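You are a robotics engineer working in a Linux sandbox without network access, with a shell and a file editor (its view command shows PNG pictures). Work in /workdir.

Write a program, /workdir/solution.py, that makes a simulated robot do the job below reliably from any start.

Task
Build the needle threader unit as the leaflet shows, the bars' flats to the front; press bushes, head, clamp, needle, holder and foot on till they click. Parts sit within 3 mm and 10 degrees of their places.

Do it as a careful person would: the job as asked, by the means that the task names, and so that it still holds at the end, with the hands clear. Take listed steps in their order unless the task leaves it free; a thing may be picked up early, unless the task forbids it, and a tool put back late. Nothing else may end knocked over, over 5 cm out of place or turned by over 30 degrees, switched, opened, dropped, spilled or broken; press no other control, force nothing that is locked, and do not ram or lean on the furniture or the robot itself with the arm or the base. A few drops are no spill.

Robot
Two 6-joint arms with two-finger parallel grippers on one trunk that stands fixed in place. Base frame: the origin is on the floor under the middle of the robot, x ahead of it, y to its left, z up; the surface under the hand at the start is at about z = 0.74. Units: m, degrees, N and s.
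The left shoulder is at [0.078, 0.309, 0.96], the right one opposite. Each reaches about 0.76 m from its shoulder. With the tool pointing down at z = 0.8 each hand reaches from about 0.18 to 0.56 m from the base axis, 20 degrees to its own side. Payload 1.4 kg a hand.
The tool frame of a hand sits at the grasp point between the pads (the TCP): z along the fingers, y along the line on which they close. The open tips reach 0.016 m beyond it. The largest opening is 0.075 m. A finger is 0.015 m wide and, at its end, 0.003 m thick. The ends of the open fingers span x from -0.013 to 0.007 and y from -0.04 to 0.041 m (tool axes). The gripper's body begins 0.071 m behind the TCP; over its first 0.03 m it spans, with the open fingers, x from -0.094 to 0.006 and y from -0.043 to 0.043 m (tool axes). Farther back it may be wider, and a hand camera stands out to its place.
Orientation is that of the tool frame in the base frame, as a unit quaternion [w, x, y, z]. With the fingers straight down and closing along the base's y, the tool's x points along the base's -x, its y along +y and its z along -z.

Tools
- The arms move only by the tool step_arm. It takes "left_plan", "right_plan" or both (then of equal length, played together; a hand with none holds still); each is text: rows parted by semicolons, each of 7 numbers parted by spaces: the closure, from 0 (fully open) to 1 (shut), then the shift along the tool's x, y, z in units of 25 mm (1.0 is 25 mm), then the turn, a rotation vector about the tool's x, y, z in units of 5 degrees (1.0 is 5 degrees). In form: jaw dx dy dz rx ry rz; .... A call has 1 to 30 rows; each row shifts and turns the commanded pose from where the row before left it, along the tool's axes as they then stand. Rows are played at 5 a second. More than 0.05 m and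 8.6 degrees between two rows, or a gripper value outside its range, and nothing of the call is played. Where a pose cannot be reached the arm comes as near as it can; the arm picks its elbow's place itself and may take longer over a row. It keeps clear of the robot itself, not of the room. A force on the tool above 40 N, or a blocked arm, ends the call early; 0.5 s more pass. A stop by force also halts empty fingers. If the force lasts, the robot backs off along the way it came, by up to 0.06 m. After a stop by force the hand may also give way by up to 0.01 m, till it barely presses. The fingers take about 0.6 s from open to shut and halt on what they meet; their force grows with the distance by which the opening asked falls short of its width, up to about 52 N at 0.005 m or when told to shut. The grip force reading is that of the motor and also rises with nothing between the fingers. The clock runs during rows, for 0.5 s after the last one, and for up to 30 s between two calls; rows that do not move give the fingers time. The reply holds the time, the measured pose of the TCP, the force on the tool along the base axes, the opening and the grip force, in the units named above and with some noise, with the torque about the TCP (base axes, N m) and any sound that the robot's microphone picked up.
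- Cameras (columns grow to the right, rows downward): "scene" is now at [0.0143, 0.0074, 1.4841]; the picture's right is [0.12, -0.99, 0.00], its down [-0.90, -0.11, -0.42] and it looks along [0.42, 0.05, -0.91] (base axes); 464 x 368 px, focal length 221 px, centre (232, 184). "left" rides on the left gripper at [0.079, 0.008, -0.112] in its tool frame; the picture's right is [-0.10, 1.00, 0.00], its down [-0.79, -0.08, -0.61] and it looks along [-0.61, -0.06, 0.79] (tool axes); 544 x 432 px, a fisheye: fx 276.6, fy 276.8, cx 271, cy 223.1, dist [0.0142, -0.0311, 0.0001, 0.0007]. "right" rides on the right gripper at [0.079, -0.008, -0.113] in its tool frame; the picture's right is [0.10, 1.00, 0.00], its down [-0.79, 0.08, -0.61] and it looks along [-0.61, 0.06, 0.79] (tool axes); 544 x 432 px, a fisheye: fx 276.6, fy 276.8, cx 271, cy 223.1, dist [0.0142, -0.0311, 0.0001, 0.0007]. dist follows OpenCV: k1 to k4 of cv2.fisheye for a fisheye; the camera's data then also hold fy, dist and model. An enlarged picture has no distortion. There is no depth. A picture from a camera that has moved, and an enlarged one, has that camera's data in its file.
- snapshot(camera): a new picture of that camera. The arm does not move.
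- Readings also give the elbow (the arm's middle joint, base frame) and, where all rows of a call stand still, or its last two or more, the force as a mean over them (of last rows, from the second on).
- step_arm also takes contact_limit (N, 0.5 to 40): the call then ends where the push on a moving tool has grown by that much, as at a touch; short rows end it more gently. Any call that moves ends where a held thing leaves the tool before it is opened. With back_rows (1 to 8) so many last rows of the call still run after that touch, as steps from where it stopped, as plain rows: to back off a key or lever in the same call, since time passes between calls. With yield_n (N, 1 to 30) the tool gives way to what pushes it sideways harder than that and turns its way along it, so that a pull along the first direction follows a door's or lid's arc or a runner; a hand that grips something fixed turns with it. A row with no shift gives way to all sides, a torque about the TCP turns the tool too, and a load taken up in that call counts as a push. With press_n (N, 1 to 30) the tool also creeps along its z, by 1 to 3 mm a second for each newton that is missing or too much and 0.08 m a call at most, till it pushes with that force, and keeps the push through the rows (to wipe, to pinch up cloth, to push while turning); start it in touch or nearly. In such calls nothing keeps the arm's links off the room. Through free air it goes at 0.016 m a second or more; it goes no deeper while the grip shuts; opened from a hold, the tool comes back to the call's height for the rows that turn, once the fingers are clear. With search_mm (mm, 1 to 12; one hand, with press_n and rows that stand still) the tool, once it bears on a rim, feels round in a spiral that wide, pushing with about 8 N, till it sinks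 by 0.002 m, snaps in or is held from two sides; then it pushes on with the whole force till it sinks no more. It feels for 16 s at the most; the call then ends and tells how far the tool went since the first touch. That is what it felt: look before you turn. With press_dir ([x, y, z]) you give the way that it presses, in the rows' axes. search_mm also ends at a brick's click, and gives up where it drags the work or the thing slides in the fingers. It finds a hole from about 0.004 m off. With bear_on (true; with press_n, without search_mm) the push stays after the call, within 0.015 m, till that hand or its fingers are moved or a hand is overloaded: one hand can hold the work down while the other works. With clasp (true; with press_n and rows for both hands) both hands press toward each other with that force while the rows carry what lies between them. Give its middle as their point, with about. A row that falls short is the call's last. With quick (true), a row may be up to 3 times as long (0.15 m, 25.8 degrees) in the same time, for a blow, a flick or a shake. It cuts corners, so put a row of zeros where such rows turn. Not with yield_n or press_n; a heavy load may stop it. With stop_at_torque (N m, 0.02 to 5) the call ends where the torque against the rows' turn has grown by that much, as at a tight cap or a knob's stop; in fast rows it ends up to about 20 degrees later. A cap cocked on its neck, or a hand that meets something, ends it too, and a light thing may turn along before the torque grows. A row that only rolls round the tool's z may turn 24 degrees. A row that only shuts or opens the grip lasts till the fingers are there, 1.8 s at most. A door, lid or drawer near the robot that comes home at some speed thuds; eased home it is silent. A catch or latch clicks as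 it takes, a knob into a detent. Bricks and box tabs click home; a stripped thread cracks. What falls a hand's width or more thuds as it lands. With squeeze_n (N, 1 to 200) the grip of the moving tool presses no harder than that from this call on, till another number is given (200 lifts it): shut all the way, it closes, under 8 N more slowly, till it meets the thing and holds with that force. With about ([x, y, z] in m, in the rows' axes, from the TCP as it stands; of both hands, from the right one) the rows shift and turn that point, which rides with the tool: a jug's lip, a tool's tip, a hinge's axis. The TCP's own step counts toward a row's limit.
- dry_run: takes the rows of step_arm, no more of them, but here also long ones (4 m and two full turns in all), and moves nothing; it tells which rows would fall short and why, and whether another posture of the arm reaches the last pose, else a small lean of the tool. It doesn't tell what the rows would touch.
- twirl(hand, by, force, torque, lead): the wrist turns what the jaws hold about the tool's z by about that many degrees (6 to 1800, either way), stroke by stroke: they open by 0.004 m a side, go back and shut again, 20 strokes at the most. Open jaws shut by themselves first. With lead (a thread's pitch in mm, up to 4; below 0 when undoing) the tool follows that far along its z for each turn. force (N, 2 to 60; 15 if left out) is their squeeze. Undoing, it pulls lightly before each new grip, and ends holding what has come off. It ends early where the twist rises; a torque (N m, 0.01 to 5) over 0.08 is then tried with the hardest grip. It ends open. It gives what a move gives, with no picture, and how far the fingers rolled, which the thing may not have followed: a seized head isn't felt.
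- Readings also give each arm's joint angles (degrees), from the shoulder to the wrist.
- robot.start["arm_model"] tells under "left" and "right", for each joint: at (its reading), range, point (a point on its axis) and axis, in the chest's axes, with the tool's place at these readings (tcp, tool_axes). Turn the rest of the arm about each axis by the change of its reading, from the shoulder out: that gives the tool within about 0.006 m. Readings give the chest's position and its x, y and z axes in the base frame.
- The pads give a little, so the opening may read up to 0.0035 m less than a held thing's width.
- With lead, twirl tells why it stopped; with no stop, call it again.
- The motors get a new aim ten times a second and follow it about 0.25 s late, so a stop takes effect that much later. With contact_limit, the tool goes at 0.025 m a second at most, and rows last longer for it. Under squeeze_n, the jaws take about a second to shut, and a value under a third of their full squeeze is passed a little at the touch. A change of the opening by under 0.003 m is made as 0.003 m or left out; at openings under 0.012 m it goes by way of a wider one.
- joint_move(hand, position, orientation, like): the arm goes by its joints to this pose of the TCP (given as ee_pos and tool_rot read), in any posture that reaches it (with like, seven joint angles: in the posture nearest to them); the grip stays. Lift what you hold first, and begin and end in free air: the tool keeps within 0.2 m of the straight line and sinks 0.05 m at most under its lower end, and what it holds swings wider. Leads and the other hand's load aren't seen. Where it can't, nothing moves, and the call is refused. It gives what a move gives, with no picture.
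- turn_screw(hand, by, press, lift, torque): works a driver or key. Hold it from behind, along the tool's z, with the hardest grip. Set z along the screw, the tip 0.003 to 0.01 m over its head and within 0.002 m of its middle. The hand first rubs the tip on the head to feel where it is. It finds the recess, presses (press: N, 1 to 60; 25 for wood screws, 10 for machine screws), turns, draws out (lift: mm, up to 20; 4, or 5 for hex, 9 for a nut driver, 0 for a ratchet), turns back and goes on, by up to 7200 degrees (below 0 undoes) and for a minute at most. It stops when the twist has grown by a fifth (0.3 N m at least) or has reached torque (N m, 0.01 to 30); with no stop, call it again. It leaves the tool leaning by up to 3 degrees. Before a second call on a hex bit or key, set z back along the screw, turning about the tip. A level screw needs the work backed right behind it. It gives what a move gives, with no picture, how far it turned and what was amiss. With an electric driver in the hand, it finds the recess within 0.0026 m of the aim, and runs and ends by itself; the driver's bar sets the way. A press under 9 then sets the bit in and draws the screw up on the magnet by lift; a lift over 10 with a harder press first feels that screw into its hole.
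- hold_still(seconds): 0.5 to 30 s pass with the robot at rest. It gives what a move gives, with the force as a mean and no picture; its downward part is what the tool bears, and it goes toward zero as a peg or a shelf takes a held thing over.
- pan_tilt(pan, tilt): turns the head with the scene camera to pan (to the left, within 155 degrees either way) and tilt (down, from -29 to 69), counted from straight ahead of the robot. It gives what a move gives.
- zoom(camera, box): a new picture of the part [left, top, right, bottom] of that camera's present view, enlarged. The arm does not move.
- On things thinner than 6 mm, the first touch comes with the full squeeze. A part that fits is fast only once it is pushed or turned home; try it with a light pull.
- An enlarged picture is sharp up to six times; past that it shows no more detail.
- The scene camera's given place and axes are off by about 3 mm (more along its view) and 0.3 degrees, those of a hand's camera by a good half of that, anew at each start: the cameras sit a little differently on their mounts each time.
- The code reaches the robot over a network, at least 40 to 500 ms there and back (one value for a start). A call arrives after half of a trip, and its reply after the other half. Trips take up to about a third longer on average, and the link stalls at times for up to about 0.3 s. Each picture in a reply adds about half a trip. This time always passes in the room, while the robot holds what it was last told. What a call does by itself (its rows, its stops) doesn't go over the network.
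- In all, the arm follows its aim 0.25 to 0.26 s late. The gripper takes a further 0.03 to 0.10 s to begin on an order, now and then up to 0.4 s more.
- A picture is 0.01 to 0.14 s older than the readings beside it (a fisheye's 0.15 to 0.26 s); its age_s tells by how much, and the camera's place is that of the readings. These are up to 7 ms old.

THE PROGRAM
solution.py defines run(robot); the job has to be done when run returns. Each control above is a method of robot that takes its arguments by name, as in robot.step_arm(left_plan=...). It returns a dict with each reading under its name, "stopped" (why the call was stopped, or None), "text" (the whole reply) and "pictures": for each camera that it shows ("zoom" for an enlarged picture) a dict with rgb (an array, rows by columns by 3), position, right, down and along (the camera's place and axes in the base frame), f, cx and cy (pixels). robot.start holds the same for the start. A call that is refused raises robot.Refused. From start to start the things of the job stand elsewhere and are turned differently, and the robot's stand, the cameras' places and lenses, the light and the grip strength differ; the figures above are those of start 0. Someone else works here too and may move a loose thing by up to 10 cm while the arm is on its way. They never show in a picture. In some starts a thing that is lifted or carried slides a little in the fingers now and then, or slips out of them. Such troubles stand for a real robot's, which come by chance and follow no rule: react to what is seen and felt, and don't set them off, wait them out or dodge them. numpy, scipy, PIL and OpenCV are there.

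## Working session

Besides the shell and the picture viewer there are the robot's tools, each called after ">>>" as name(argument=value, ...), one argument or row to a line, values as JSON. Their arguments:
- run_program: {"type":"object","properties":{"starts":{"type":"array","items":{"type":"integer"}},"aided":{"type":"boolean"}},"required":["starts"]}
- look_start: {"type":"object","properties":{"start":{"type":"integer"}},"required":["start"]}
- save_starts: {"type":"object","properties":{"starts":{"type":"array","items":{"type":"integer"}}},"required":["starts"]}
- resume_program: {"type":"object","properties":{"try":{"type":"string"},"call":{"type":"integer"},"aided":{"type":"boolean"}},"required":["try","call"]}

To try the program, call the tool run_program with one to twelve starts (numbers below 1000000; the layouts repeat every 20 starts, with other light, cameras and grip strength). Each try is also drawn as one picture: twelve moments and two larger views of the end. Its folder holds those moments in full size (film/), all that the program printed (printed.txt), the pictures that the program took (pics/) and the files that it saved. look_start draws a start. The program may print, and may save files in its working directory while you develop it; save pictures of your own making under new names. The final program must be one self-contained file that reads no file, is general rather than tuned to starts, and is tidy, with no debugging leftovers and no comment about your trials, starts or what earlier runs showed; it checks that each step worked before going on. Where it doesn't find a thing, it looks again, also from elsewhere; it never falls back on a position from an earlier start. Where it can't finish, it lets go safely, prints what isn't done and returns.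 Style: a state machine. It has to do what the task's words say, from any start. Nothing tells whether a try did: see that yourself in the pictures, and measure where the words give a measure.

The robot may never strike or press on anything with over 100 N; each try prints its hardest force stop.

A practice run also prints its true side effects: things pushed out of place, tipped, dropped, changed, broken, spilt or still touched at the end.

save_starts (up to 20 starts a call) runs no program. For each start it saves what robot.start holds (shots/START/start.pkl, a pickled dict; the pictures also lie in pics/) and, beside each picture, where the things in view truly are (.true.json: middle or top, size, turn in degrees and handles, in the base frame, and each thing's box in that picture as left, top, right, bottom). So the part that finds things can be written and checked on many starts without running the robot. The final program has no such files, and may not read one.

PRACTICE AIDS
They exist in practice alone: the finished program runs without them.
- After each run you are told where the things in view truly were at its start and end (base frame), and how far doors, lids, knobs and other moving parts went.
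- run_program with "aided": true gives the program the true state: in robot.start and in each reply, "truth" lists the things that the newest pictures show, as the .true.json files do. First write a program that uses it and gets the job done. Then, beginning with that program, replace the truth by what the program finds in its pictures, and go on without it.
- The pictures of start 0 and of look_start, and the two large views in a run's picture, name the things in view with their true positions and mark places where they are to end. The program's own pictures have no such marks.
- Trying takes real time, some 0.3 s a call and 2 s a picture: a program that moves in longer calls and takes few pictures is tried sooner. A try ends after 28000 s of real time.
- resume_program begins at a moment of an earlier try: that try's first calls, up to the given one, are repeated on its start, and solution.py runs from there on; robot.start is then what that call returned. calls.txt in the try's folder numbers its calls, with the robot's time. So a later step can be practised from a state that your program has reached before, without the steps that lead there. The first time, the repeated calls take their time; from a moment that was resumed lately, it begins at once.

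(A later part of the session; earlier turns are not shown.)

```bash
cd /workdir; cat src/s5*.py
```

```text
# ---------------------------------------------------------------- the hands

OPENING = 75.0
STIFFNESS = np.array([80, 80, 80, 10, 10, 10]) * 1000.0         # N mm per radian
LAG = np.array([[0.48, 1.45, 0.85, 1.15, 1.25, 0.8], [0.48, 1.85, 1.35, 1.2, 1.25, 0.9]]) * DEG    # how far a sliding joint trails its aim, each way
TUG = np.array([[0.7, 1.8, 1.55, 1.75, 1.5, 1.15], [0.7, 2.3, 1.7, 1.8, 1.5, 1.1]]) * DEG        # the tug of one row that just breaks it loose
SCATTER = np.array([0.08, 0.13, 0.13, 0.14, 0.1, 0.08]) * DEG     # how much the step that follows a tug varies
BACKLASH = np.array([0.1, 0, 0, 0, 0.06, 0.03]) * DEG
FLEX = 0.04                                                      # the share of a motor's pull that shows in its reading alone
FINGER_SECTIONS = ((15.5, -3.6, 6.2, 0, 3), (4.4, -15, 6.3, 0, 4.9), (-11.7, -32, 6.3, 0.4, 7.7), (-52, -75, 7, 2.7, 23.8), (-68, -88, 7, 2.7, 24))


def drag(q):
    """How the joints' friction compares with the usual: the shoulder's grows with its load."""
    return 1 + np.eye(6)[1] * 0.75 * (np.sin(q[1]) - 0.45)


def finger_shape(sign):
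    rings = [[(x, sign * y, z) for x, y in ((back, inner), (front, inner), (front, outer), (back, outer))]
             for z, back, front, inner, outer in FINGER_SECTIONS]
    return Shape(Solid(rings[:3]), Solid(rings[2:]))


def palm_shape(side):
    """The gripper's body, the wrist and the camera on its stalk, all with some room to spare."""
    return Shape(box(-100, 12, -52, 52, -105, -66), box(-86, 2, -42, 42, -215, -105),
                 box(59, 99, 7 * side - 19, 7 * side + 19, -137, -97), beam(-10, 7 * side, -170, 79, 7 * side, -122, 24, 24))


class ArmErrors:
    """A Kalman filter for how the hand's true pose differs from the one that the motors report.

    Its state: joint offsets, joint sag, a twist of the tool, a shift of the base, and a
    remainder that fades as the hand moves on.
    """

    REMAINDER = spread(1.2, 0.3)

    def __init__(self, side):
        self.side, self.state, self.last = side, np.zeros(30), None
        self.cov = block_diag(np.eye(6) * (1.5 * DEG) ** 2, np.eye(6) * (0.7 * DEG) ** 2, spread(6, 3), spread(4, 0.3), self.REMAINDER)

    def fade(self, T):
        step = np.full(6, np.inf) if self.last is None else step_between(self.last, T)
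        return np.exp(-np.linalg.norm(step[:3]) / 400 - np.linalg.norm(step[3:]) / 1.5)

    def true_pose(self, q):
        offsets, sag, twist, base, remainder = self.state.reshape(5, 6)
        bent = forward(self.side, q + offsets + sag * jacobian(self.side, q)[2] / 400)
        return stepped(stepped(np.eye(4), base) @ bent, twist + remainder * self.fade(forward(self.side, q)))

    def joints_for(self, T):
        """The readings at which the hand truly has this pose, or None beyond its reach."""
        read = T
        for _ in range(3):
            q = joints(self.side, read)
            if q is None:
                return None
            read = read @ inverse(self.true_pose(q)) @ T
        return joints(self.side, read)

    def predict(self, q):
        """Carries the filter to these readings; gives the covariance of the hand's pose."""
        T, J = forward(self.side, q), jacobian(self.side, q)
        fade, self.last = self.fade(T), T
        scale = np.r_[np.ones(24), np.full(6, fade)]
        self.state, self.cov = self.state * scale, self.cov * np.outer(scale, scale)
        back = block_diag(T[:3, :3].T, T[:3, :3].T)
        play = back @ J * (0.6 * BACKLASH + 0.025 * DEG)
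        self.cov[24:, 24:] += (1 - fade ** 2) * self.REMAINDER + spread(0.15, 0.05) + play @ play.T
        base = np.block([[np.eye(3), np.cross(np.eye(3), T[:3, 3]).T], [np.zeros((3, 3)), np.eye(3)]])
        self.rates = np.c_[back @ J, back @ J * J[2] / 400, np.eye(6), back @ base, np.eye(6)]
        return self.rates @ self.cov @ self.rates.T

    def correct(self, q, seen, cov):
        """Takes in the pose and covariance that a fit made of the predicted ones."""
        before = self.rates @ self.cov @ self.rates.T
        gain = self.cov @ self.rates.T @ np.linalg.inv(before)
        for _ in range(3):
            self.state = self.state + gain @ step_between(self.true_pose(q), seen)
        self.cov = self.cov - gain @ (before - cov) @ gain.T


class Interrupted(Exception):
    """A call to the robot ended before its last row."""


class Hand:
    """One arm, steered in joint angles, with its gripper and camera."""

    def __init__(self, robot, name):
        self.robot, self.name, self.side = robot, name, 1 if name == 'left' else -1
        self.errors = ArmErrors(self.side)
        self.tool = Body(name, np.eye(4), None, palm_shape(self.side))
        self.fingers = [Body('finger', np.eye(4), self.tool, finger_shape(sign)) for sign in (1, -1)]
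        self.screens = self.fingers + [Body('palm', np.eye(4), self.tool, Shape(self.tool.shape.solids[0]))]
        self.rest = joints(self.side, pose((250, 520 * self.side, 1000), tool_axes(45 * self.side, 10)))
        self.lag, self.tug = LAG.copy(), TUG.copy()
        self.closure, self.heard, self.aim = 0.0, '', None
        self.take(robot.start)
        self.mount = inverse(forward(self.side, self.q)) @ camera_pose(robot.start['pictures'][name])
        self.camera = Body('camera', self.mount, self.tool)
        self.lens = View(robot.start['pictures'][name], self.camera)

    # readings

    def take(self, reply):
        w, x, y, z = reply[self.name + '_tool_rot']
        self.locate(pose(np.array(reply[self.name + '_ee_pos']) * 1000, Rotation.from_quat([x, y, z, w]).as_matrix()))
        self.gap = reply[self.name + '_finger_gap'] * 1000
        self.heard += ''.join(re.findall('heard:.*', reply.get('text', '')))
        self.force = np.array(reply.get(self.name + '_mean force', reply[self.name + '_force']))
        self.fingers[0].local, self.fingers[1].local = pose((0, self.gap / 2, 0)), pose((0, -self.gap / 2, 0))

    def locate(self, read):
        """Takes in the pose that the motors report; with no aim known, the aim is taken to be there."""
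        reading = joints(self.side, read)
        self.aim = reading if self.aim is None else self.aim
        pull = self.aim - reading
        self.q = reading - FLEX * pull - BACKLASH * np.clip(pull / (0.35 * LAG[0]), -1, 1)
        self.tool.local = self.errors.true_pose(self.q)
        self.misread = inverse(self.tool.local) @ read

    def clicked(self):
        """Whether the last sound of a push fit was that of going home."""
        return (['pop'] + re.findall('click|snap|pop', self.heard))[-1] != 'pop'

    def holds(self, width):
        return max(width - 3.5, 0.2) < self.gap < width + 1.5

    def margin(self, T):
        """How far, in degrees, the joints stay from their stops when the hand has this pose."""
        return joint_margin(self.side, T @ self.misread)

    def view(self, box=None):
        """A new picture, whole or enlarged."""
        if box is None:
            picture = self.robot.snapshot(camera=self.name)['pictures'][self.name]
        else:
            picture = self.robot.zoom(camera=self.name, box=box)['pictures']['zoom']
        self.locate(camera_pose(picture) @ inverse(self.mount))
        return View(picture, self.camera)

    def calibrate(self):
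        """Finds how the camera sits on its mount from the outlines of the fingers."""
        self.camera.cov = spread([1.5, 1.5, 3], 0.17)
        for gap in (45, 14):
            self.open_to(gap)
            self.wait(0.5)
            fit = Fit([self.view([172, 160, 372, 360])], self.fingers, self.fingers, [self.camera])
            fit.solve()
            self.camera.cov = fit.cov + spread(0.1, 0.01)

    # calls

    def play(self, aims, **options):
        """Sends one row for each of the joint aims."""
        rows = []
        for aim in aims:
            aim = np.clip(aim, JOINT_RANGE[:, 0] + DEG, JOINT_RANGE[:, 1] - DEG)
            step = step_between(forward(self.side, self.aim), forward(self.side, aim))
            count = int(max(np.linalg.norm(step[:3]) / 40, np.linalg.norm(step[3:]) / (6.5 * DEG))) + 1
            poses = [forward(self.side, q) for q in np.linspace(self.aim, aim, count + 1)]
            rows += [step_between(*pair) / np.repeat([25, 5 * DEG], 3) for pair in zip(poses, poses[1:])]
            self.aim = aim
        for first in range(0, len(rows), 30):
            plan = '; '.join(' '.join(f'{value:.5f}' for value in (self.closure, *row)) for row in rows[first:first + 30])
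            reply = self.robot.step_arm(**{self.name + '_plan': plan}, **options)
            self.aim = None if reply['stopped'] else self.aim
            self.take(reply)
            if reply['stopped']:
                raise Interrupted(reply['stopped'])

    def wait(self, seconds):
        self.take(self.robot.hold_still(seconds=seconds))

    def jump(self, q):
        """Goes to these joint angles by the robot's own path, which also settles where its aim is."""
        T = forward(self.side, q)
        x, y, z, w = Rotation.from_matrix(T[:3, :3]).as_quat()
        reply = self.robot.joint_move(hand=self.name, position=list(T[:3, 3] / 1000), orientation=[w, x, y, z])
        self.aim = q
        self.take(reply)

    def open_to(self, gap):
        self.closure = float(np.clip(1 - gap / OPENING, 0, 1))
        self.play([self.aim] * 3)

    def grip(self, force):
        self.closure = 1.0
        self.play([self.aim] * 7, squeeze_n=force)

    # motions

    def lead(self, change, q):
        """How far ahead the joints must aim to make this change."""
        return np.where(change > 0, *self.lag) * drag(q) * np.clip(change / (0.3 * DEG), -1, 1)

    def leg(self, start, end, pace):
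        """Aims that ease the joints from start to end, at about pace mm a row."""
        step = step_between(forward(self.side, start), forward(self.side, end))
        count = int(max(np.linalg.norm(step[:3]), 250 * np.abs(end - start).max()) / pace) + 2
        shares = np.linspace(0, 1, count + 1)
        lead = self.lead(end - start, end)
        return [start + 0.8 * self.lead(end - start, start)] + [start + lead + (end - start) * (s + s * s * (3 - 2 * s)) / 2 for s in shares[1:]] + [end + lead]

    def learn(self, change, end):
        """Corrects the lags by how far short of its end a free motion stopped."""
        for row, sign in enumerate((1, -1)):
            self.lag[row] = np.clip(self.lag[row] + 0.45 * sign * (end - self.q) * (sign * change > 0.4 * DEG), 0.4 * LAG[row], 1.8 * LAG[row])

    def travel(self, path, pace=20):
        """Follows the path and comes to rest at its end."""
        starts = [self.q] + path[:-1]
        aims = [aim for start, end in zip(starts, path) for aim in self.leg(start, end, pace)]
        self.play(aims + [aims[-1], path[-1] + 0.3 * (aims[-1] - path[-1])])
        self.learn(path[-1] - starts[-1], path[-1])

    def slide(self, goal, pace=5, free=True):
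        """Goes to the goal in a straight line."""
        start = self.tool.local
        step = step_between(start, goal)
        count = int(max(np.linalg.norm(step[:3]), 200 * np.linalg.norm(step[3:])) / pace) + 2
        path = [self.errors.joints_for(stepped(start, step * share)) for share in np.linspace(0, 1, count + 1)]
        if any(q is None for q in path):
            raise Interrupted('out of reach')
        leads = self.lead(np.diff(path, axis=0) * count, path[-1])
        aims = [path[0] + 0.8 * leads[0], *(path[1:] + leads)]
        self.play(aims + [aims[-1], aims[-1], path[-1] + 0.3 * leads[-1]])
        if free:
            self.learn(path[-1] - path[0], path[-1])

    def miss(self, goal, point):
        """What the hand lacks of the goal at a point (tool axes), and how each joint moves it there."""
        T, J = self.tool.local, jacobian(self.side, self.q)
        J[:3] += np.cross(J[3:].T, T[:3, :3] @ point).T
        return np.r_[carry(goal, point) - carry(T, point), T[:3, :3] @ step_between(T, goal)[3:]], J

    def jerk(self, change):
        """The offsets of the aims, for one row, that shift the joints by this little."""
        return np.sign(change) * np.where(change > 0, *self.tug) * drag(self.q) + change / 0.85

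    def nudge(self, change):
        """Shifts the joints a little by a short tug, and learns from the outcome how hard to tug."""
        base = self.q
        self.play([base + self.jerk(change), base + change, base + change])
        short = (change - self.q + base) * np.sign(change)
        more = np.where(short > 0.75 * np.abs(change), 0.3 * DEG + 0.5 * short, 0.6 * short)
        self.tug = np.clip(self.tug + np.array([change > 0, change < 0]) * more, 0.5 * TUG, 2 * TUG)

    def settle(self, goal, point, slack, twist=2.5):
        """Nudges a point of the hand to where the goal has it; gives how far it was off, counted in slacks.

        The columns of slack span the error that may stay; twist is the turn about the vertical that may stay, in degrees.
        """
        scale = block_diag(np.linalg.inv(slack), np.diag(1 / (np.array([1.4, 1.4, twist]) * DEG)))
        first = np.linalg.norm(scale @ self.miss(goal, point)[0])
        for attempt in range(14):
            wanted, rates = (scale @ term for term in self.miss(goal, point))
            choices = []
            for subset in range(1, 64):
                used = rates * (subset >> np.arange(6) & 1)
                change = np.linalg.lstsq(used, wanted, rcond=None)[0]
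                noise = np.linalg.norm(used, axis=0) * (SCATTER + 0.1 * np.abs(change))
                choices.append((np.sum((used @ change - wanted) ** 2) + 0.5 * noise @ noise, change * (np.abs(change) > 0.05 * DEG)))
            left, change = min(choices, key=lambda choice: choice[0])
            if wanted @ wanted < max(1 + attempt / 10, left + 0.2) or not change.any():
                break
            self.nudge(change * min(0.9, 1.5 * DEG / np.abs(change).max()))
        return first

    def wiggle(self, radius):
        """Stirs the fingertips round a small square with the wrist, while the aims' push goes on."""
        base = self.aim
        steps = [self.jerk(np.eye(6)[joint] * sign * radius / lever) for sign in (1, -1, 0.3) for joint, lever in ((3, 240), (4, 180))]
        self.play([aim for step in steps for aim in (base + step, base)] + [base])

    def pushing(self, point, force):
        """The offsets of the joints' aims that make a point of the hand push straight down."""
        return -force * self.miss(self.tool.local, point)[1][2] / STIFFNESS
```

```bash
cd /workdir; cat src/s6*.py src/s7*.py
```

```text
# ---------------------------------------------------------------- the bench: where things are, and finding them

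def resting_poses(part):
    """The poses in which the part can lie on a level surface at height zero."""
    hulls = [ConvexHull(solid.points) for solid in part.shape.solids if solid.planes is not None or isinstance(solid, Wire)]
    centre = np.average([h.points.mean(0) for h in hulls], axis=0, weights=[h.volume for h in hulls])
    planes = ConvexHull(part.shape.points).equations
    heights = -(planes[:, :3] @ centre + planes[:, 3])
    downs = []
    for k in np.argsort(heights):
        down = planes[k, :3]
        stable = (planes[:, :3] @ (centre + heights[k] * down) + planes[:, 3]).max() < 0.05
        if stable and all(abs(down[2] - d[2]) > 0.25 if part.yaws is None else down @ d < 0.95 for d in downs):
            downs.append(down)
    poses = []
    for down in downs:
        axis = np.cross(down, -UP)
        axes = turn((unit(axis) if np.linalg.norm(axis) > 1e-3 else np.eye(3)[1]) * np.arccos(np.clip(-down[2], -1, 1)))
        poses.append(pose(-axes @ centre * [1, 1, 0] - UP * (part.shape.points @ axes[2]).min(), axes))
    return poses


def upright(T):
    """The pose with its lean taken out."""
    axis = np.cross(T[:3, 2], UP)
    return pose(T[:3, 3], turn(unit(axis) * np.arccos(np.clip(T[2, 2], -1, 1))) @ T[:3, :3])


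class Bench:
    """The board with its stands, the frame and the parts."""

    def __init__(self, robot):
        self.robot = robot
        shapes = make_shapes()
        self.board = Body('board', np.eye(4), None, shapes['mat'], weight=0.3)
        self.stands, self.frame, self.room = (Body(name, np.eye(4), self.board, shapes[name]) for name in ('stands', 'frame', 'room'))
        self.plate = Body('plate', np.eye(4), None, Shape(box(-120, 163, -420, 420, 835, 869)))
        self.parts = make_parts()
        for part in self.parts:
            part.parent, part.shape = self.board, shapes['bush' if 'bush' in part.name else part.name.replace(' ', '_')]
        self.named = {body.name: body for body in self.parts + [self.frame]}
        self.frame.seat = np.eye(4)
        self.rods = [self.named[name] for name in ('presser bar', 'needle bar', 'shaft')]

    def things(self, but=None):
        return [self.board, self.stands, self.frame] + [part for part in self.parts if part.known and part is not but]

    def obstacles(self, but=None):
        return self.things(but)[1:] + [self.room, self.plate]

    def seat_place(self, part, height=0.0):
        """Where the part's origin is when it is so high over its seat, as its carrier now stands."""
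        carrier = self.named[part.onto]
        return carry(carrier.world() @ inverse(carrier.seat), part.seat[:3, 3] + height * UP)

    def floor(self, place):
        """The height of the board or the table under a point."""
        x, y, _ = carry(inverse(self.board.local), place)
        return self.board.local[2, 3] + (0.2 if -178 < x < 124 and -310 < y < 300 else TABLE)

    # the head's camera

    def view(self, camera=None, box=None):
        if box is None:
            picture = self.robot.snapshot(camera='scene')['pictures']['scene']
        else:
            picture = self.robot.zoom(camera='scene', box=box)['pictures']['zoom']
        return View(picture, camera or Body('head', camera_pose(picture)))

    def face(self, place):
        self.robot.pan_tilt(pan=np.arctan2(place[1], place[0]) / DEG, tilt=min(np.arctan2(730, np.hypot(*place[:2])) / DEG, 68))

    def close_up(self, whole, place, width):
        return self.view(whole.camera, whole.box_round(place, width, 0.79))

    def guess_board(self, view):
        """A rough pose of the board from the green patch that is most like it."""
        red, green, blue = cv2.GaussianBlur(view.image, (0, 0), 1).transpose(2, 0, 1)
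        guesses = []
        for limit in np.linspace(-0.04, 0.1, 8):
            count, labels, stats, _ = cv2.connectedComponentsWithStats(((green - red > limit * (green + red)) & (green > 1.1 * blue)).astype(np.uint8))
            for k in np.flatnonzero(stats[1:, cv2.CC_STAT_AREA] > 1500) + 1:
                points = view.on_level(np.argwhere(labels == k)[:, ::-1] + 0.5, BOARD_HEIGHT)[:, :2].astype(np.float32)
                yaw = ((cv2.minAreaRect(points)[2] + 45) % 90 - 45) * DEG
                (near, right), (far, left) = np.percentile(points @ about(2, yaw)[:2, :2], [0.2, 99.8], axis=0)
                misfit = abs(left - right - 598) + max(far - near - 290, 0.3 * (290 - far + near))
                guesses.append((misfit, pose(about(2, yaw) @ [far - 118, (left + right) / 2 + 5, BOARD_HEIGHT], about(2, yaw))))
        return min(guesses, key=lambda guess: guess[0], default=(np.inf, None))

    def find_board(self):
        for pan, tilt in ((0, 60), (25, 58), (-25, 58), (0, 45)):
            self.robot.pan_tilt(pan=pan, tilt=tilt)
            whole = self.view()
            misfit, guess = self.guess_board(whole)
            if misfit < 80:
                self.board.local, self.board.cov = guess, spread([12, 12, 2], [0.2, 0.2, 2])
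                fit = Fit([self.close_up(whole, guess[:3, 3], 170)], self.things(), self.things() + [self.plate], [self.board])
                fit.search([8, 4, 2])
                fit.refine([2, 1.5, 1, 1])
                if fit.support([self.stands, self.frame])[0] > 0.2:
                    self.board.local = upright(self.board.local)
                    return True
        return False

    # loose parts

    def strangers(self, view, others):
        """Pixels at which something lies that the model does not explain, the most marked first."""
        smooth = cv2.GaussianBlur(view.rgb, (0, 0), 0.8)
        change = np.log(smooth + 15.0) - np.log(cv2.medianBlur(smooth, 2 * int(view.focal[0] / 36) + 1) + 15.0)
        light = change.mean(2)
        mask = (np.maximum(np.abs(light) / 0.3, np.linalg.norm(change - light[..., None], axis=2) / 0.16) > 1).astype(np.uint8)
        for body in others + self.things()[1:] + [self.plate]:
            for solid in body.shape.solids:
                outline = cv2.convexHull(view.project(carry(body.world(), solid.points)).clip(-3000, 3000).astype(np.int32))
                cv2.polylines(cv2.fillConvexPoly(mask, outline, 0), [outline], True, 0, 4)
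        for solid in self.board.shape.solids[0], self.room.shape.solids[1]:
            for ring in solid.points.reshape(2, -1, 3):
                cv2.polylines(mask, [view.project(carry(self.board.local, ring)).astype(np.int32)], True, 0, 5)
        _, _, stats, centres = cv2.connectedComponentsWithStats(cv2.morphologyEx(mask, cv2.MORPH_CLOSE, np.ones((5, 5), np.uint8)))
        areas = stats[1:, cv2.CC_STAT_AREA] * (1000 / view.focal[0]) ** 2
        return [centres[k + 1] + 0.5 for k in np.argsort(-areas) if 20 < areas[k] < 2500]

    def match(self, part, view, place, radius, others):
        """Lays the part, within radius of the place, in the resting pose that fits the picture best; gives how well."""
        around = others + [body for body in self.things(part) if body is self.board or body.shape.reaches(body.world(), place, 110)]
        part.parent, part.cov = None, spread(1.5, 6)
        grid = np.mgrid[-1:1:17j, -1:1:17j, 0:1].reshape(3, -1).T * radius
        width = max(round(np.ptp(view.project(place + grid[:2]), axis=0).max()), 2)
        trials = []
        for rest in resting_poses(part):
            for yaw in range(0, 1 if part.yaws is None and abs(rest[2, 2]) > 0.99 else 360, 15):
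                part.local = pose((*place[:2], self.floor(place)), about(2, yaw * DEG)) @ rest
                found = view.samples([part], [part] + around)
                if len(found['owner']) > 8:
                    pixels, normals, _ = view.linearise(found['points'], found['along'], [], [])
                    shifts = view.project(place + grid) - view.project(place)
                    u, v = np.clip(pixels + shifts[:, None], 0, view.size - 1).astype(int).transpose(2, 0, 1)
                    scores = view.closeness(width)[View.bins(normals), v, u] @ found['weight'] / (found['weight'].sum() + 10)
                    trials.append((scores.max(), pose(grid[scores.argmax()]) @ part.local))
        results = [(0, part.local)]
        for _, part.local in sorted(trials, key=lambda trial: -trial[0])[:6]:
            part.cov = lying_spread(part.local, radius / 8, 6)
            fit = Fit([view], [part], [part] + around, [part])
            fit.refine([width, width / 2 + 0.5, 1.5, 1])
            fit.resample()
            share, count = fit.support([part])
            results.append((share * count / (count + 15), part.local))
        quality, part.local = max(results, key=lambda result: result[0])
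        return quality

    def scan(self, part, others):
        """Looks the board and the table round it over for a loose part; gives its likely poses with their quality."""
        self.face(self.board.local[:3, 3])
        whole = self.view()
        whole.camera.cov = spread(4, 0.4)
        views = [self.close_up(whole, carry(self.board.local, (x, y, 0)), 110) for x in (-110, 100) for y in (-235, 0, 235)]
        fit = Fit(views, self.things(part), self.things(part) + others + [self.plate], [whole.camera])
        fit.search([6, 3])
        fit.refine([2, 1.5, 1, 1])
        finds = []
        for view in views:
            for pixel in self.strangers(view, others)[:12]:
                place = view.on_level(pixel, self.floor(view.on_level(pixel, BOARD_HEIGHT)) + 7)
                x, y, _ = carry(inverse(self.board.local), place)
                if -260 < x < 200 and abs(y) < 400 and view.contains(pixel, 12) and ('bush' not in part.name or bronze(view, pixel)):
                    finds.append((self.match(part, view, place, 8, others), part.local))
        finds.sort(key=lambda find: -find[0])
        return [find for k, find in enumerate(finds) if all(np.linalg.norm(find[1][:3, 3] - better[:3, 3]) > 22 for _, better in finds[:k])]


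def lying_spread(T, shift, degrees):
    """The covariance, in its own axes, of a pose that is only free to slide and swivel on a level surface."""
    back = block_diag(T[:3, :3].T, T[:3, :3].T)
    return back @ spread([shift, shift, 0.3], [1.5, 1.5, degrees]) @ back.T


def bronze(view, pixel):
    red, green, blue = cv2.getRectSubPix(view.image, (15, 15), tuple(pixel)).transpose(2, 0, 1)
    return np.mean((red > 1.12 * green) & (green > 1.45 * blue)) > 0.25


# ---------------------------------------------------------------- planning grips and routes

PUSH = 27.0


def grip_pose(part, yaw, lean):
    """The tool's pose, in the part's axes, for a grip from that direction."""
    axes = tool_axes(yaw, lean)
    place = part.grip - axes @ [5.4 - 4.2 * max(0, 1 - lean / 30), 0, 15.5]
    place[2] = part.grip[2] - min(axes[2] @ [x, 0, 15.5] for x in (-3.6, 6.2))
    return pose(place, axes)


class Space:
    """The room that the things on the bench leave to a hand."""

    def __init__(self, bodies):
        self.bodies = bodies
        self.frames = [inverse(body.world()) for body in self.bodies]

    def room(self, hand, T, opening, limit, held=None):
        """The least room round the hand at pose T; the palm is given some more than the fingers."""
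        pieces = [(finger.shape, T @ pose((0, sign * opening / 2, 0)), 0) for finger, sign in zip(hand.fingers, (1, -1))]
        pieces += [(hand.tool.shape, T, 5)] + ([(held.shape, T @ held.local, 0)] if held else [])
        return min(body.shape.gap(shape, back @ place, limit + extra) - extra
                   for shape, place, extra in pieces for body, back in zip(self.bodies, self.frames))

    def hidden(self, eye, place):
        """The share of the surroundings of a place that is hidden from the eye."""
        points = place + np.c_[circle(0, 0, 8, 8), np.ones(8)]
        return np.any([body.shape.hides(carry(back, points), carry(back, eye)) for body, back in zip(self.bodies, self.frames)], axis=0).mean()

    def route(self, hand, goal, opening, held=None):
        """Joint angles to pass on a free way to the goal, or None."""
        ends = hand.tool.local, goal
        last = hand.errors.joints_for(goal)
        if last is None:
            return None
        rooms = [min(self.room(hand, T, opening, 25, held) - 1.5, 16) for T in ends]

        def free(path):
            for start, end in zip([hand.q] + path, path):
                for q in np.linspace(start, end, int(np.abs(end - start).max() / (1.5 * DEG)) + 2)[1:]:
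                    T = hand.errors.true_pose(q)
                    need = min(22, *(room + np.linalg.norm((T[:3, 3] - E[:3, 3]) * [0.2, 0.2, 0.04]) for room, E in zip(rooms, ends)))
                    if self.room(hand, T, opening, need + 1, held) < need:
                        return False
            return True

        def over(T, height, inward):
            place = T[:3, 3] + unit(np.r_[60 - T[0, 3], 300 * hand.side - T[1, 3], 0]) * inward
            for lean in (0, 12, 24, 36, -12, -24):
                via = pose((*place[:2], max(height, place[2])), turn(np.cross(unit(T[:3, 3] - [60, 300 * hand.side, 0]), UP) * lean * DEG) @ T[:3, :3])
                if hand.margin(via) > 3:
                    return [hand.errors.joints_for(via)]
            return []

        if free([last]):
            return [last]
        for height in np.arange(min(T[2, 3] for T in ends) + 35, 1150, 35):
            for inward in (0, 60):
                first, second = (over(T, height, inward) if inward or height > T[2, 3] + 10 else [] for T in ends)
                for path in (first, second, first + second):
                    if path and free(path + [last]):
                        return path + [last]
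        return None


class Station:
    """A grip on a part at one end of its journey, with what speaks against it."""

    def __init__(self, hand, part, place, grip, rise, pressed):
        self.hand, self.part, self.place, self.grip, self.rise = hand, part, place, grip, rise
        self.tool, self.cost, self.checked = place @ grip, np.inf, False
        self.opening = self.way_out = self.stand_off = None
        margin = min(hand.margin(T) for T in (self.tool, raised(self.tool, rise)))
        if margin > 3:
            q = hand.errors.joints_for(self.tool)
            strain = -PUSH * jacobian(hand.side, q)[2] / STIFFNESS * pressed
            if np.all((q + strain > JOINT_RANGE[:, 0] + 2 * DEG) & (q + strain < JOINT_RANGE[:, 1] - 2 * DEG)):
                self.cost = (4 * np.exp(-(margin - 3) / 7) + ((q[4] - np.pi / 2) / DEG / 50) ** 2 + (q[5] / DEG / 80) ** 2
                             + np.sum((strain[3:] / (12 * DEG)) ** 2) + np.linalg.norm(self.tool[:2, 3] - [60, 300 * hand.side]) / 400)

    def backed(self, T, distance=None):
        return pose(self.way_out * (distance or self.stand_off)) @ T

    def slack(self):
        """The error with which the fingers may close: along them, across them and upward."""
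        across = self.tool[:3, 1]
        return np.column_stack([1.2 * np.cross(across, UP), 0.7 * across, UP * (2 if self.part.lift > 20 else 0.6)])

    def find_way_out(self, space):
        """Chooses the fingers' opening and the shortest straight way that takes them clear of the part; gives its cost."""
        hand, whole = self.hand, Space(space.bodies + [Body('part', self.place, None, self.part.shape)])
        ways = [way for angle in (0, 25, -25, 50) for way in [self.tool[:3, :3] @ about(1, -angle * DEG) @ -UP] if way[2] > 0.15]
        for play in (14, 10, 7):
            self.opening = max(self.part.width + play, 13)
            if space.room(hand, self.tool, self.opening + 2, 1) < 0.6:
                continue
            for self.stand_off in (35, 50, 65, 80):
                for self.way_out in ways:
                    end = self.backed(self.tool)
                    if hand.margin(end) > 3 and whole.room(hand, end, self.opening, 13) > 12 and all(
                            space.room(hand, self.backed(self.tool, d), self.opening + 2 + min(d / 10, 3), 4) > min(0.6 + d / 15, 3)
                            for d in np.arange(4, self.stand_off, 6)):
                        return (14 - play) / 3 + self.stand_off / 60
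        return np.inf

    def check(self, space):
        """Adds what the neighbours have against it: the fingers' play and the camera's view."""
        self.checked, hand = True, self.hand
        heights = np.r_[np.arange(0, self.rise, 6), self.rise]
        if any(space.room(hand, raised(self.tool, h), self.part.width, 2) < 0.6 + min(h / 10, 1) for h in heights):
            self.cost = np.inf
        else:
            self.cost += self.find_way_out(space) + 4 * sum(space.hidden(carry(T, hand.mount[:3, 3]), carry(T @ inverse(self.grip), self.part.grip))
                                                            for T in (raised(self.tool, self.rise), self.tool))


def plan_transfer(bench, hands, part):
    """The best pair of stations for taking the part from where it is to its seat, or None."""
    space = Space(bench.obstacles(part))
    start, seat = part.world(), bench.frame.world() @ part.seat
    pairs = []
    for hand in hands:
        for lean in (0, 4, 8, 12, 16, 20, 25, 30, 35, 40, 45, 50):
            picks, places = ([Station(hand, part, T, grip_pose(part, yaw, lean), rise, pressed) for yaw in part.yaws or range(-180, 180, 15)]
                             for T, rise, pressed in ((start, part.lift, False), (seat, part.entry - part.seat[2, 3] + 12, part.press)))
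            combined = zip(picks, places) if part.yaws else ((a, b) for a in picks if a.cost < np.inf for b in places)
            pairs += [(((lean - 25) / 18) ** 2, a, b) for a, b in combined if a.cost + b.cost < np.inf]
    while pairs:
        extra, pick, place = min(pairs, key=lambda pair: pair[0] + pair[1].cost + pair[2].cost)
        if pick.checked and place.checked:
            return pick, place
        (place if pick.checked else pick).check(space)
        pairs = [pair for pair in pairs if pair[1].cost + pair[2].cost < np.inf]
    return None
```

```bash
cd /workdir; cat src/s8*.py; cat dev/harness.py
```

```text
# ---------------------------------------------------------------- the job

HOVER = 4.5


class Job:
    """The state machine. Each state is a method that gives the next one."""

    def __init__(self, robot):
        self.robot, self.bench = robot, Bench(robot)
        self.hands = [Hand(robot, 'left'), Hand(robot, 'right')]
        self.hand = self.part = self.pick = self.place = self.hold = None
        self.tries = self.misses = self.gate = 0

    def run(self, state=None):
        state = state or self.survey
        while state:
            try:
                state = state()
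            except (Interrupted, self.robot.Refused) as trouble:
                print(f'{state.__name__} was cut short: {trouble}')
                state = self.recover if state != self.recover else self.finish

    # seeing

    def held(self, hand):
        return next((part for part in self.bench.parts if part.parent is hand.tool), None)

    def look(self, hand, places=None, size=130, free=(), but=None):
        """Corrects the hand's pose, and those of the free parts, by a picture: a whole one, or one enlarged round some places."""
        view = hand.view(None if places is None else hand.lens.box_round(places, size))
        hand.tool.cov = hand.errors.predict(hand.q)
        bodies = [body for body in self.bench.things(but) if view.takes_in(body)]
        rods = [body for body in self.bench.rods if body.done and body in bodies]
        for body in rods:
            body.local, body.cov = body.seat, spread([0.2, 0.2, 0.05], [0.35, 0.35, 2])
        fit = Fit([view], bodies, bodies + hand.screens, [hand.tool, *free])
        fit.solve(rods)
        hand.errors.correct(hand.q, hand.tool.local, fit.cov[:6, :6])
        for k, part in enumerate(free, 1):
            part.cov = fit.cov[6 * k:6 * k + 6, 6 * k:6 * k + 6]
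        return fit

    def see_part(self):
        """Looks at the part that is to be picked up; tells whether it is there."""
        part, loose = self.part, self.part.parent is None
        if loose:
            part.cov = part.cov + lying_spread(part.local, 0.5, 2)
        fit = self.look(self.hand, carry(part.world(), part.grip), 160, [part] if loose else [])
        if loose and part.local[2, 2] > 0.95:
            part.local = upright(part.local)
        return fit.support([part])[0] > 0.17

    def see_held(self, whole=False):
        """Looks at the held part and the frame, and notices if the part has slid in the fingers."""
        hand, part = self.hand, self.part
        part.local, part.cov = self.hold
        fit = self.look(hand, None if whole else [part.world()[:3, 3] + 8 * UP, carry(self.bench.frame.world(), (0, 5, 96))], free=[part])
        steady, (support, count) = part.local, fit.support([part])
        part.local, part.cov = self.hold[0], self.hold[1] + sliding_spread(part.local)
        other = Fit(fit.views, [part], fit.obstacles, [part])
        other.solve()
        if other.support([part])[0] > support + 0.1 + 6 / (count + 1):
            self.hold = part.local, other.cov + spread(0.3, 0.6)
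        else:
            part.local = steady

    # moving

    def go(self, hand, goal):
        held = self.held(hand)
        path = Space(self.bench.obstacles(held)).route(hand, goal, hand.gap, held)
        if path is None:
            raise Interrupted('no free way')
        hand.travel(path)

    def park(self, hand):
        if np.abs(hand.q - hand.rest).max() > 10 * DEG:
            self.go(hand, hand.errors.true_pose(hand.rest))

    # states

    def survey(self):
        for hand in self.hands:
            hand.jump(hand.rest)
        if not self.bench.find_board():
            return self.finish
        for hand in self.hands:
            hand.calibrate()
            for y, height, yaw in ((110, 240, -20), (170, 200, 10)):
                x = min(self.bench.board.local[0, 3] - 70, 380)
                self.go(hand, pose((x, self.bench.board.local[1, 3] + y * hand.side, BOARD_HEIGHT + height), tool_axes(yaw * hand.side, 15)))
                self.look(hand)
            self.park(hand)
        return self.choose

    def choose(self):
        self.part, self.tries = next((part for part in self.bench.parts if not part.done), None), 0
        if self.part is None:
            return self.finish
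        return self.plan if self.part.known else self.search

    def search(self):
        for hand in self.hands:
            self.park(hand)
        loose = [part for part in self.bench.parts if part.shape is self.part.shape and not part.done]
        for part in loose:
            part.known = False
        for part, (quality, place) in zip(loose, self.bench.scan(self.part, [])):
            part.parent, part.local, part.known = None, place, True
            part.cov = lying_spread(place, 3, 8)
        return self.plan if self.part.known else self.finish

    def plan(self):
        stations = plan_transfer(self.bench, self.hands, self.part)
        if stations is None:
            return self.finish
        self.pick, self.place = stations
        self.hand = self.pick.hand
        return self.approach

    def approach(self):
        hand, part = self.hand, self.part
        self.park(self.hands[hand is self.hands[0]])
        hand.jump(hand.q)
        hand.open_to(self.pick.opening)
        self.go(hand, self.pick.backed(part.world() @ self.pick.grip))
        self.look(hand, but=part if part.parent is None else None)
        return self.grasp if self.see_part() else self.search

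    def grasp(self):
        hand, part = self.hand, self.part
        point = carry(inverse(self.pick.grip), part.grip)
        near = self.pick.backed(part.world() @ self.pick.grip, 14)
        hand.slide(near)
        hand.settle(near, point, 2 * np.eye(3), 4)
        hand.slide(part.world() @ self.pick.grip, 3)
        for attempt in range(3):
            off = hand.settle(part.world() @ self.pick.grip, point, self.pick.slack() * (1 if attempt else 1.4), 2.5 if part.yaws else 8)
            if attempt and off < 2:
                break
            self.see_part()
        hand.grip(200 if part.press else 20)
        hand.heard = ''
        if not hand.holds(part.width):
            raise Interrupted(f'the fingers closed to {hand.gap:.1f} mm')
        part.cov = spread([0.15, 0.15, 0.05], 0.5) if part.parent else part.cov + lying_spread(part.local, 0.7, 2)
        self.look(hand, carry(part.world(), part.grip), 160, [part])
        part.attach(hand.tool, part.cov + spread(0.2, 0.5))
        self.hold = part.local, part.cov
        return self.lift

    def lift(self):
        self.hand.slide(raised(self.hand.tool.local, self.part.lift + 5), 4, free=False)
        return self.carry

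    def target(self, height):
        """The tool's pose that holds the part so high over its seat."""
        axes = (self.place.tool @ inverse(self.pick.grip))[:3, :3]
        return pose(self.bench.seat_place(self.part, height), axes) @ inverse(self.part.local)

    def depth(self):
        """How far the part is over its seat."""
        return self.part.world()[2, 3] - self.bench.seat_place(self.part)[2]

    def carry(self):
        self.gate, self.misses = self.part.entry - self.part.seat[2, 3], 0
        self.go(self.hand, self.target(self.gate + 14))
        self.see_held(whole=True)
        self.see_held()
        return self.align

    def align(self):
        """Brings the part to a few mm short of the gate, on the arc along which the shoulder alone will lower it."""
        hand, part = self.hand, self.part
        for attempt in range(4):
            goal, point = self.target(self.gate), part.local[:3, 3]
            way = unit(hand.miss(goal, point)[1][:3, 1])
            goal = pose(-HOVER * way) @ goal
            if attempt == 0:
                hand.slide(pose(-way) @ goal, 3)
            if hand.settle(goal, point, 0.5 * np.eye(3) + 1.6 * np.outer(way, way), 2.5 if part.yaws else 30) < 2 and attempt:
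                break
            self.see_held()
        return self.engage

    def coax(self, height):
        """Lowers the part by the shoulder alone, and stirs it where it bears on a rim; tells whether it got below that height."""
        hand, base = self.hand, self.hand.q
        rate = -hand.miss(hand.tool.local, self.part.local[:3, 3])[1][2, 1]
        turns = hand.lead(np.ones(6), base)[1] + np.array([-0.5, *(self.depth() - height + np.array([0, 2.5, 5]))]) / rate
        for first, last in zip(turns, turns[1:]):
            if self.depth() > height:
                hand.play([base + np.eye(6)[1] * angle for angle in np.linspace(first, last, 4)])
        for radius in (0.5, 1.2, 2):
            if self.depth() > height:
                hand.wiggle(radius)
        return self.depth() <= height

    def engage(self):
        if self.coax(self.gate - 2.5):
            return self.insert
        return self.press if self.part.press and self.depth() < self.gate - 1.2 else self.back_off

    def back_off(self):
        self.misses += 1
        if self.misses > 5:
            return self.finish
        self.hand.slide(raised(self.hand.tool.local, self.gate + 10 - self.depth()), 3, free=False)
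        self.see_held(whole=True)
        self.see_held()
        return self.align

    def insert(self):
        hand, part = self.hand, self.part
        while self.depth() > 0.8:
            before = self.depth()
            hand.slide(self.target(max(before - 15, -1)), 3, free=False)
            if before - self.depth() < min(4, before / 3):
                if self.depth() < 3.5:
                    break
                self.gate = self.depth()
                if not self.coax(self.gate - 2):
                    return self.press if part.press else self.back_off
        return self.press if part.press else self.release

    def press(self):
        hand, part = self.hand, self.part
        base = hand.q
        for force in PUSH * np.array([0.2, 0.4, 0.6, 0.8, 1, 1.12, 1.24]):
            if hand.clicked():
                break
            hand.play([base + hand.pushing(part.local[:3, 3], force)] * 3)
        hand.play([(hand.aim + base) / 2, base, base])
        return self.release if hand.clicked() else self.back_off

    def release(self):
        hand, part = self.hand, self.part
        hand.open_to(self.place.opening)
        seated = pose(self.bench.seat_place(part), upright(part.world())[:3, :3])
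        part.parent, part.local = None, seated
        part.attach(self.bench.named[part.onto], spread([0.3, 0.3, 2], [1, 1, 3]))
        hand.slide(self.place.backed(hand.tool.local))
        return self.check

    def check(self):
        part = self.part
        seated, top = part.local, carry(part.world(), (0, 0, part.shape.bounds[1][2]))
        self.look(self.hand, [top, carry(self.bench.frame.world(), (0, 5, 96))], 130, [part])
        part.local = stepped(seated, step_between(seated, part.local) * [0, 0, 0, 0, 0, 1])
        part.done, part.weight = True, 0.15 if 'spring' in part.name else 1
        return self.choose

    def recover(self):
        hand, part = self.hand, self.part
        self.tries += 1
        hand.wait(0.5)
        if self.tries > 4:
            return self.finish
        if part.parent is hand.tool and hand.holds(part.width):
            hand.slide(raised(hand.tool.local, 25), 4, free=False)
            return self.carry
        if part.parent is hand.tool:
            part.parent, part.known = None, False
        hand.open_to(self.pick.opening)
        hand.slide(self.pick.backed(hand.tool.local))
        return self.plan if part.known else self.search

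    def finish(self):
        missing = [part.name for part in self.bench.parts if not part.done]
        print('Not done: ' + ', '.join(missing) if missing else 'The unit is built.')


def sliding_spread(held):
    """The covariance, in its own axes, of a part that may slide and swivel between the pads; held is its pose in the tool's axes."""
    back = held[:3, :3].T
    shift = np.block([[back, back @ np.cross(np.eye(3), held[:3, 3] - [0, 0, 10]).T], [np.zeros((3, 3)), back]])
    return shift @ spread([2, 0.1, 2], [0.3, 4, 0.3]) @ shift.T


def run(robot):
    Job(robot).run()
import sys,os,traceback,copy
sys.path.insert(0,'/workdir/dev')
import ld
from ld import *
class Spy:
    def __init__(s,robot,n=0): s.r=robot; s.n=n; s.t=robot.start['time']; s.start=robot.start; s.Refused=robot.Refused; s.truth={}
    def __getattr__(s,name):
        f=getattr(s.r,name)
        def call(**k):
            s.n+=1; r=f(**k); s.t=r.get('time',s.t)
            tx=r.get('text','')
            if r.get('truth'): s.truth=r['truth']
            if 'left_ft_torque' in r: s.last=r
            extra=[l for l in tx.split('\n') if not l.startswith(('time','left_','right_','chest','head pan'))] if name in('step_arm','hold_still','joint_move') else []
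            ex=' | '.join(extra).strip()
            if r.get('stopped') or any(w in tx.lower() for w in ('click','thud','sound','heard','slip','left the')): log('   !!',name,r.get('stopped'),ex[:300])
            RAW.write(f'{s.n} {name} {str(k)[-160:]}\n   {ex[:300]}\n')
            return r
        return call
class P(pickle.Pickler):
    def persistent_id(s,o): return 'robot' if isinstance(o,Spy) else 'none' if isinstance(o,Shape) or (isinstance(o,np.ndarray) and o.size>100000) else None
class U(pickle.Unpickler):
    def persistent_load(s,i): return SPY if i=='robot' else None
    def find_class(s,m,n): return getattr(ld,n) if m=='ld' else super().find_class(m,n)
def log(*a): print(f'{SPY.n:4d} {SPY.t:6.1f}',*a,file=OUT,flush=True)
def deg(s): return np.asarray(s)/np.repeat([1,DEG],3)
NAMES={'shaft':'threader shaft','lever':'threader lever','rear bush':'bronze bush','front bush':'bronze bush','head':'threader head','clamp':'needle clamp','needle':'machine needle','holder':'foot holder','foot':'zigzag foot','frame':'head frame'}
SAID={}
def truth(job):
    T=SPY.truth; SPY.truth={}
    if isinstance(T,dict): T=[t for v in T.values() for t in (v if isinstance(v,list) else [v])]
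    for p in [job.bench.frame]+job.bench.parts:
        c=[t for t in T if t['name']==NAMES.get(p.name,p.name)]
        if not c or not getattr(p,'known',True): continue
        W=p.world(); m=carry(W,(p.shape.bounds[0]+p.shape.bounds[1])/2)
        t=min(c,key=lambda t:np.linalg.norm(np.array(t['centre'])*1000-m)); e=np.array(t['centre'])*1000-m
        if p is job.bench.frame: SAID.setdefault('off',e)
        if 'off' not in SAID: return
        e=e-SAID['off']
        far=np.linalg.norm(e)>3.5 and len(c)>=1+('bush' in p.name) and np.linalg.norm(e-SAID.get(p.name,0))>2
        if far: SAID[p.name]=e
        if p is job.part or far: log('      MOVED' if far else '      true',p.name,e.round(1),'yaw %.0f/%.0f tilt %s/%.0f'%(t['yaw']+90,np.degrees(np.arctan2(W[1,0],W[0,0])),t.get('tilt'),np.degrees(np.arccos(min(W[2,2],1)))),np.array(t['centre'])*1000 if far else '')
def upgrade(job):
    b=job.bench; nb=Bench(SPY)
    fresh=Job(type('R',(),dict(start=pickle.load(open('/workdir/shots/0/start.pkl','rb')))))
    for old,new in zip([job,b]+job.hands,[fresh,nb]+fresh.hands):
        for k,v in vars(new).items(): vars(old).setdefault(k,v)
    for p,n in zip(b.parts,nb.parts):
        for k,v in vars(n).items():
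            if k not in('local','parent','cov','known','done','weight') and (k not in vars(p) or k in('home','seat','onto','entry','grip','width','yaws','lift','press','shape','symmetry','holds')): setattr(p,k,v)
        if p.done and p.parent is b.frame and p.onto!='frame':
            p.attach(b.named[p.onto],p.cov); p.weight=0.15 if 'spring' in p.name else 1
    for k in('board','stands','frame','room','plate'): getattr(b,k).shape=getattr(nb,k).shape
    b.frame.seat=np.eye(4); b.rods=[b.named[r.name] for r in nb.rods]
    for h in job.hands:
        for f,sg in zip(h.fingers,(1,-1)): f.shape=finger_shape(sg)
        h.tool.shape=palm_shape(h.side); h.screens[2].shape=Shape(h.tool.shape.solids[0])
def main(robot,resume=None,stop=None,verbose=True,patch=None):
    global SPY,OUT,RAW
    OUT=open('log.txt','w'); RAW=open('raw.txt','w'); SPY=Spy(robot); os.makedirs('ov',exist_ok=True); os.makedirs('ck',exist_ok=True)
    open('cat.py','w').write(ld.SRC)
    solve=Fit.solve
    def solve2(f,loose=()):
        t0=time.time(); pre=[(b.local,b.cov) for b in f.free+list(loose)]; solve(f,loose)
        v=f.views[0]; inn=[(b.name[:9],deg(step_between(p,b.local)).round(1).tolist()[(3 if b in loose else 0):]) for b,(p,c) in zip(f.free,pre)]
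        job=JOB[0]; sp=''
        if job.part is not None and job.part in f.bodies: sp='part %.2f/%d'%f.support([job.part])
        if len(f.bodies)==1: log('      alt',sp,inn[0][1]); return
        log('   fit','W' if v.dist is not None else 'Z','all %.2f/%d'%f.support(f.bodies),sp,*[f'{n} {x}' for n,x in inn])
        truth(job)
        Image.fromarray(overlay(v,f.bodies,f.obstacles,dot=0.7)).save(f'ov/{SPY.n:04d}.jpg',quality=88)
    Fit.solve=solve2
    ose=Hand.settle
    def se(h,goal,point,*a):
        e=deg(h.miss(goal,point)[0]); n=SPY.n; r=ose(h,goal,point,*a); log('   settle',e.round(1),'%d ->'%(SPY.n-n),deg(h.miss(goal,point)[0]).round(1)); return r
    Hand.settle=se
    onu=Hand.nudge
    def nu(h,c):
        q=h.q; onu(h,c); log('      nudge',c/DEG,(h.q-q)/DEG)
    Hand.nudge=nu
    owi=Hand.wiggle
    def wi(h,r):
        d=JOB[0].depth(); T=h.tool.local; owi(h,r); log('   wiggle',r,'depth %.1f -> %.1f'%(d,JOB[0].depth()),h.tool.local[:3,3]-T[:3,3],'F',h.force)
    Hand.wiggle=wi
    osl=Hand.slide
    def sl(h,goal,*a,**k):
        d=np.linalg.norm(goal[:3,3]-h.tool.local[:3,3]); osl(h,goal,*a,**k); log('   slide %.0f'%d,'miss',deg(h.miss(goal,np.zeros(3))[0]),'F',h.force,'gap %.1f'%h.gap)
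    Hand.slide=sl
    opl=Hand.play; DATA=open('plays.pkl','wb')
    def pl(h,aims,**k):
        a0,q0,t0=h.aim.copy(),h.q.copy(),SPY.t
        try:
            opl(h,aims,**k)
            if NOW[0] in('press','engage') and sys._getframe(1).f_code.co_name!='wiggle':
                j=JOB[0]; W=j.part.world(); log('     push depth %.1f'%j.depth(),'xy',(W[:3,3]-j.bench.seat_place(j.part))[:2].round(1),'tilt',(W[:2,2]/DEG).round(1),'M',np.array(SPY.last[h.name+'_ft_torque']),'F',h.force)
        finally: pickle.dump(dict(side=h.side,a0=a0,q0=q0,aims=np.array(aims),q=h.q.copy(),t0=t0,t=SPY.t,state=NOW[0],by=sys._getframe(1).f_code.co_name,F=h.force,n=SPY.n),DATA); DATA.flush()
    Hand.play=pl
    if resume:
        job,state,n=U(open(resume,'rb')).load(); SPY.n=n; upgrade(job)
    else: job,state=Job(SPY),'survey'
    JOB[:]=[job]
    class Stop(BaseException): pass
    names=[n for n in Job.__dict__ if n in STATES]
    for nm in names:
        def wrap(nm,old):
            def f(j):
                if nm in CHECK: OUT.write(f'# real {time.time()-T0:.0f}\n'); P(open(f'ck/{SPY.n:04d}_{nm}_{(j.part.name if j.part else "").replace(" ","_")}.pkl','wb')).dump((j,nm,SPY.n))
                if stop and stop(j,nm): raise Stop()
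                info=''; NOW[0]=nm
                if nm=='approach':
                    g=lambda T:(round(np.degrees(np.arctan2(-T[0,1],T[1,1]))),round(np.degrees(np.arccos(-T[2,2]))))
                    info=f'{j.hand.name} {g(j.pick.tool)} {g(j.place.tool)} at {j.part.world()[:3,3].round()}'
                elif nm in('lift','carry','align','engage','insert','press','release','back_off'):
                    W=inverse(j.bench.frame.world())@j.part.world()
                    info=f'gap {j.hand.gap:.1f} off {W[:3,3]-j.part.seat[:3,3]} tilt {W[:2,2]/DEG} yaw {np.degrees(np.arctan2(W[1,0],W[0,0])):.1f}'
                    if nm in('lift','align'): info+=f' hold {deg(step_between(inverse(j.pick.grip),j.part.local))}'
                log(nm.upper(),j.part.name if j.part else '',info)
                try: return old(j)
                except (Interrupted,SPY.Refused) as e: log('   TROUBLE',e); raise
            f.__name__=nm
            return f
        setattr(Job,nm,wrap(nm,getattr(Job,nm)))
    if patch: patch(job)
    try: job.run(getattr(job,state))
    except Stop: log('stopped by harness')
    except Exception: log(traceback.format_exc()); print(traceback.format_exc()[-600:])
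T0=time.time(); JOB=[]; NOW=['']
STATES='survey choose search plan approach grasp lift carry align engage insert press release check recover finish give_up set_down back_off'.split()
CHECK=('choose','plan','carry','align','press','search','recover')
```

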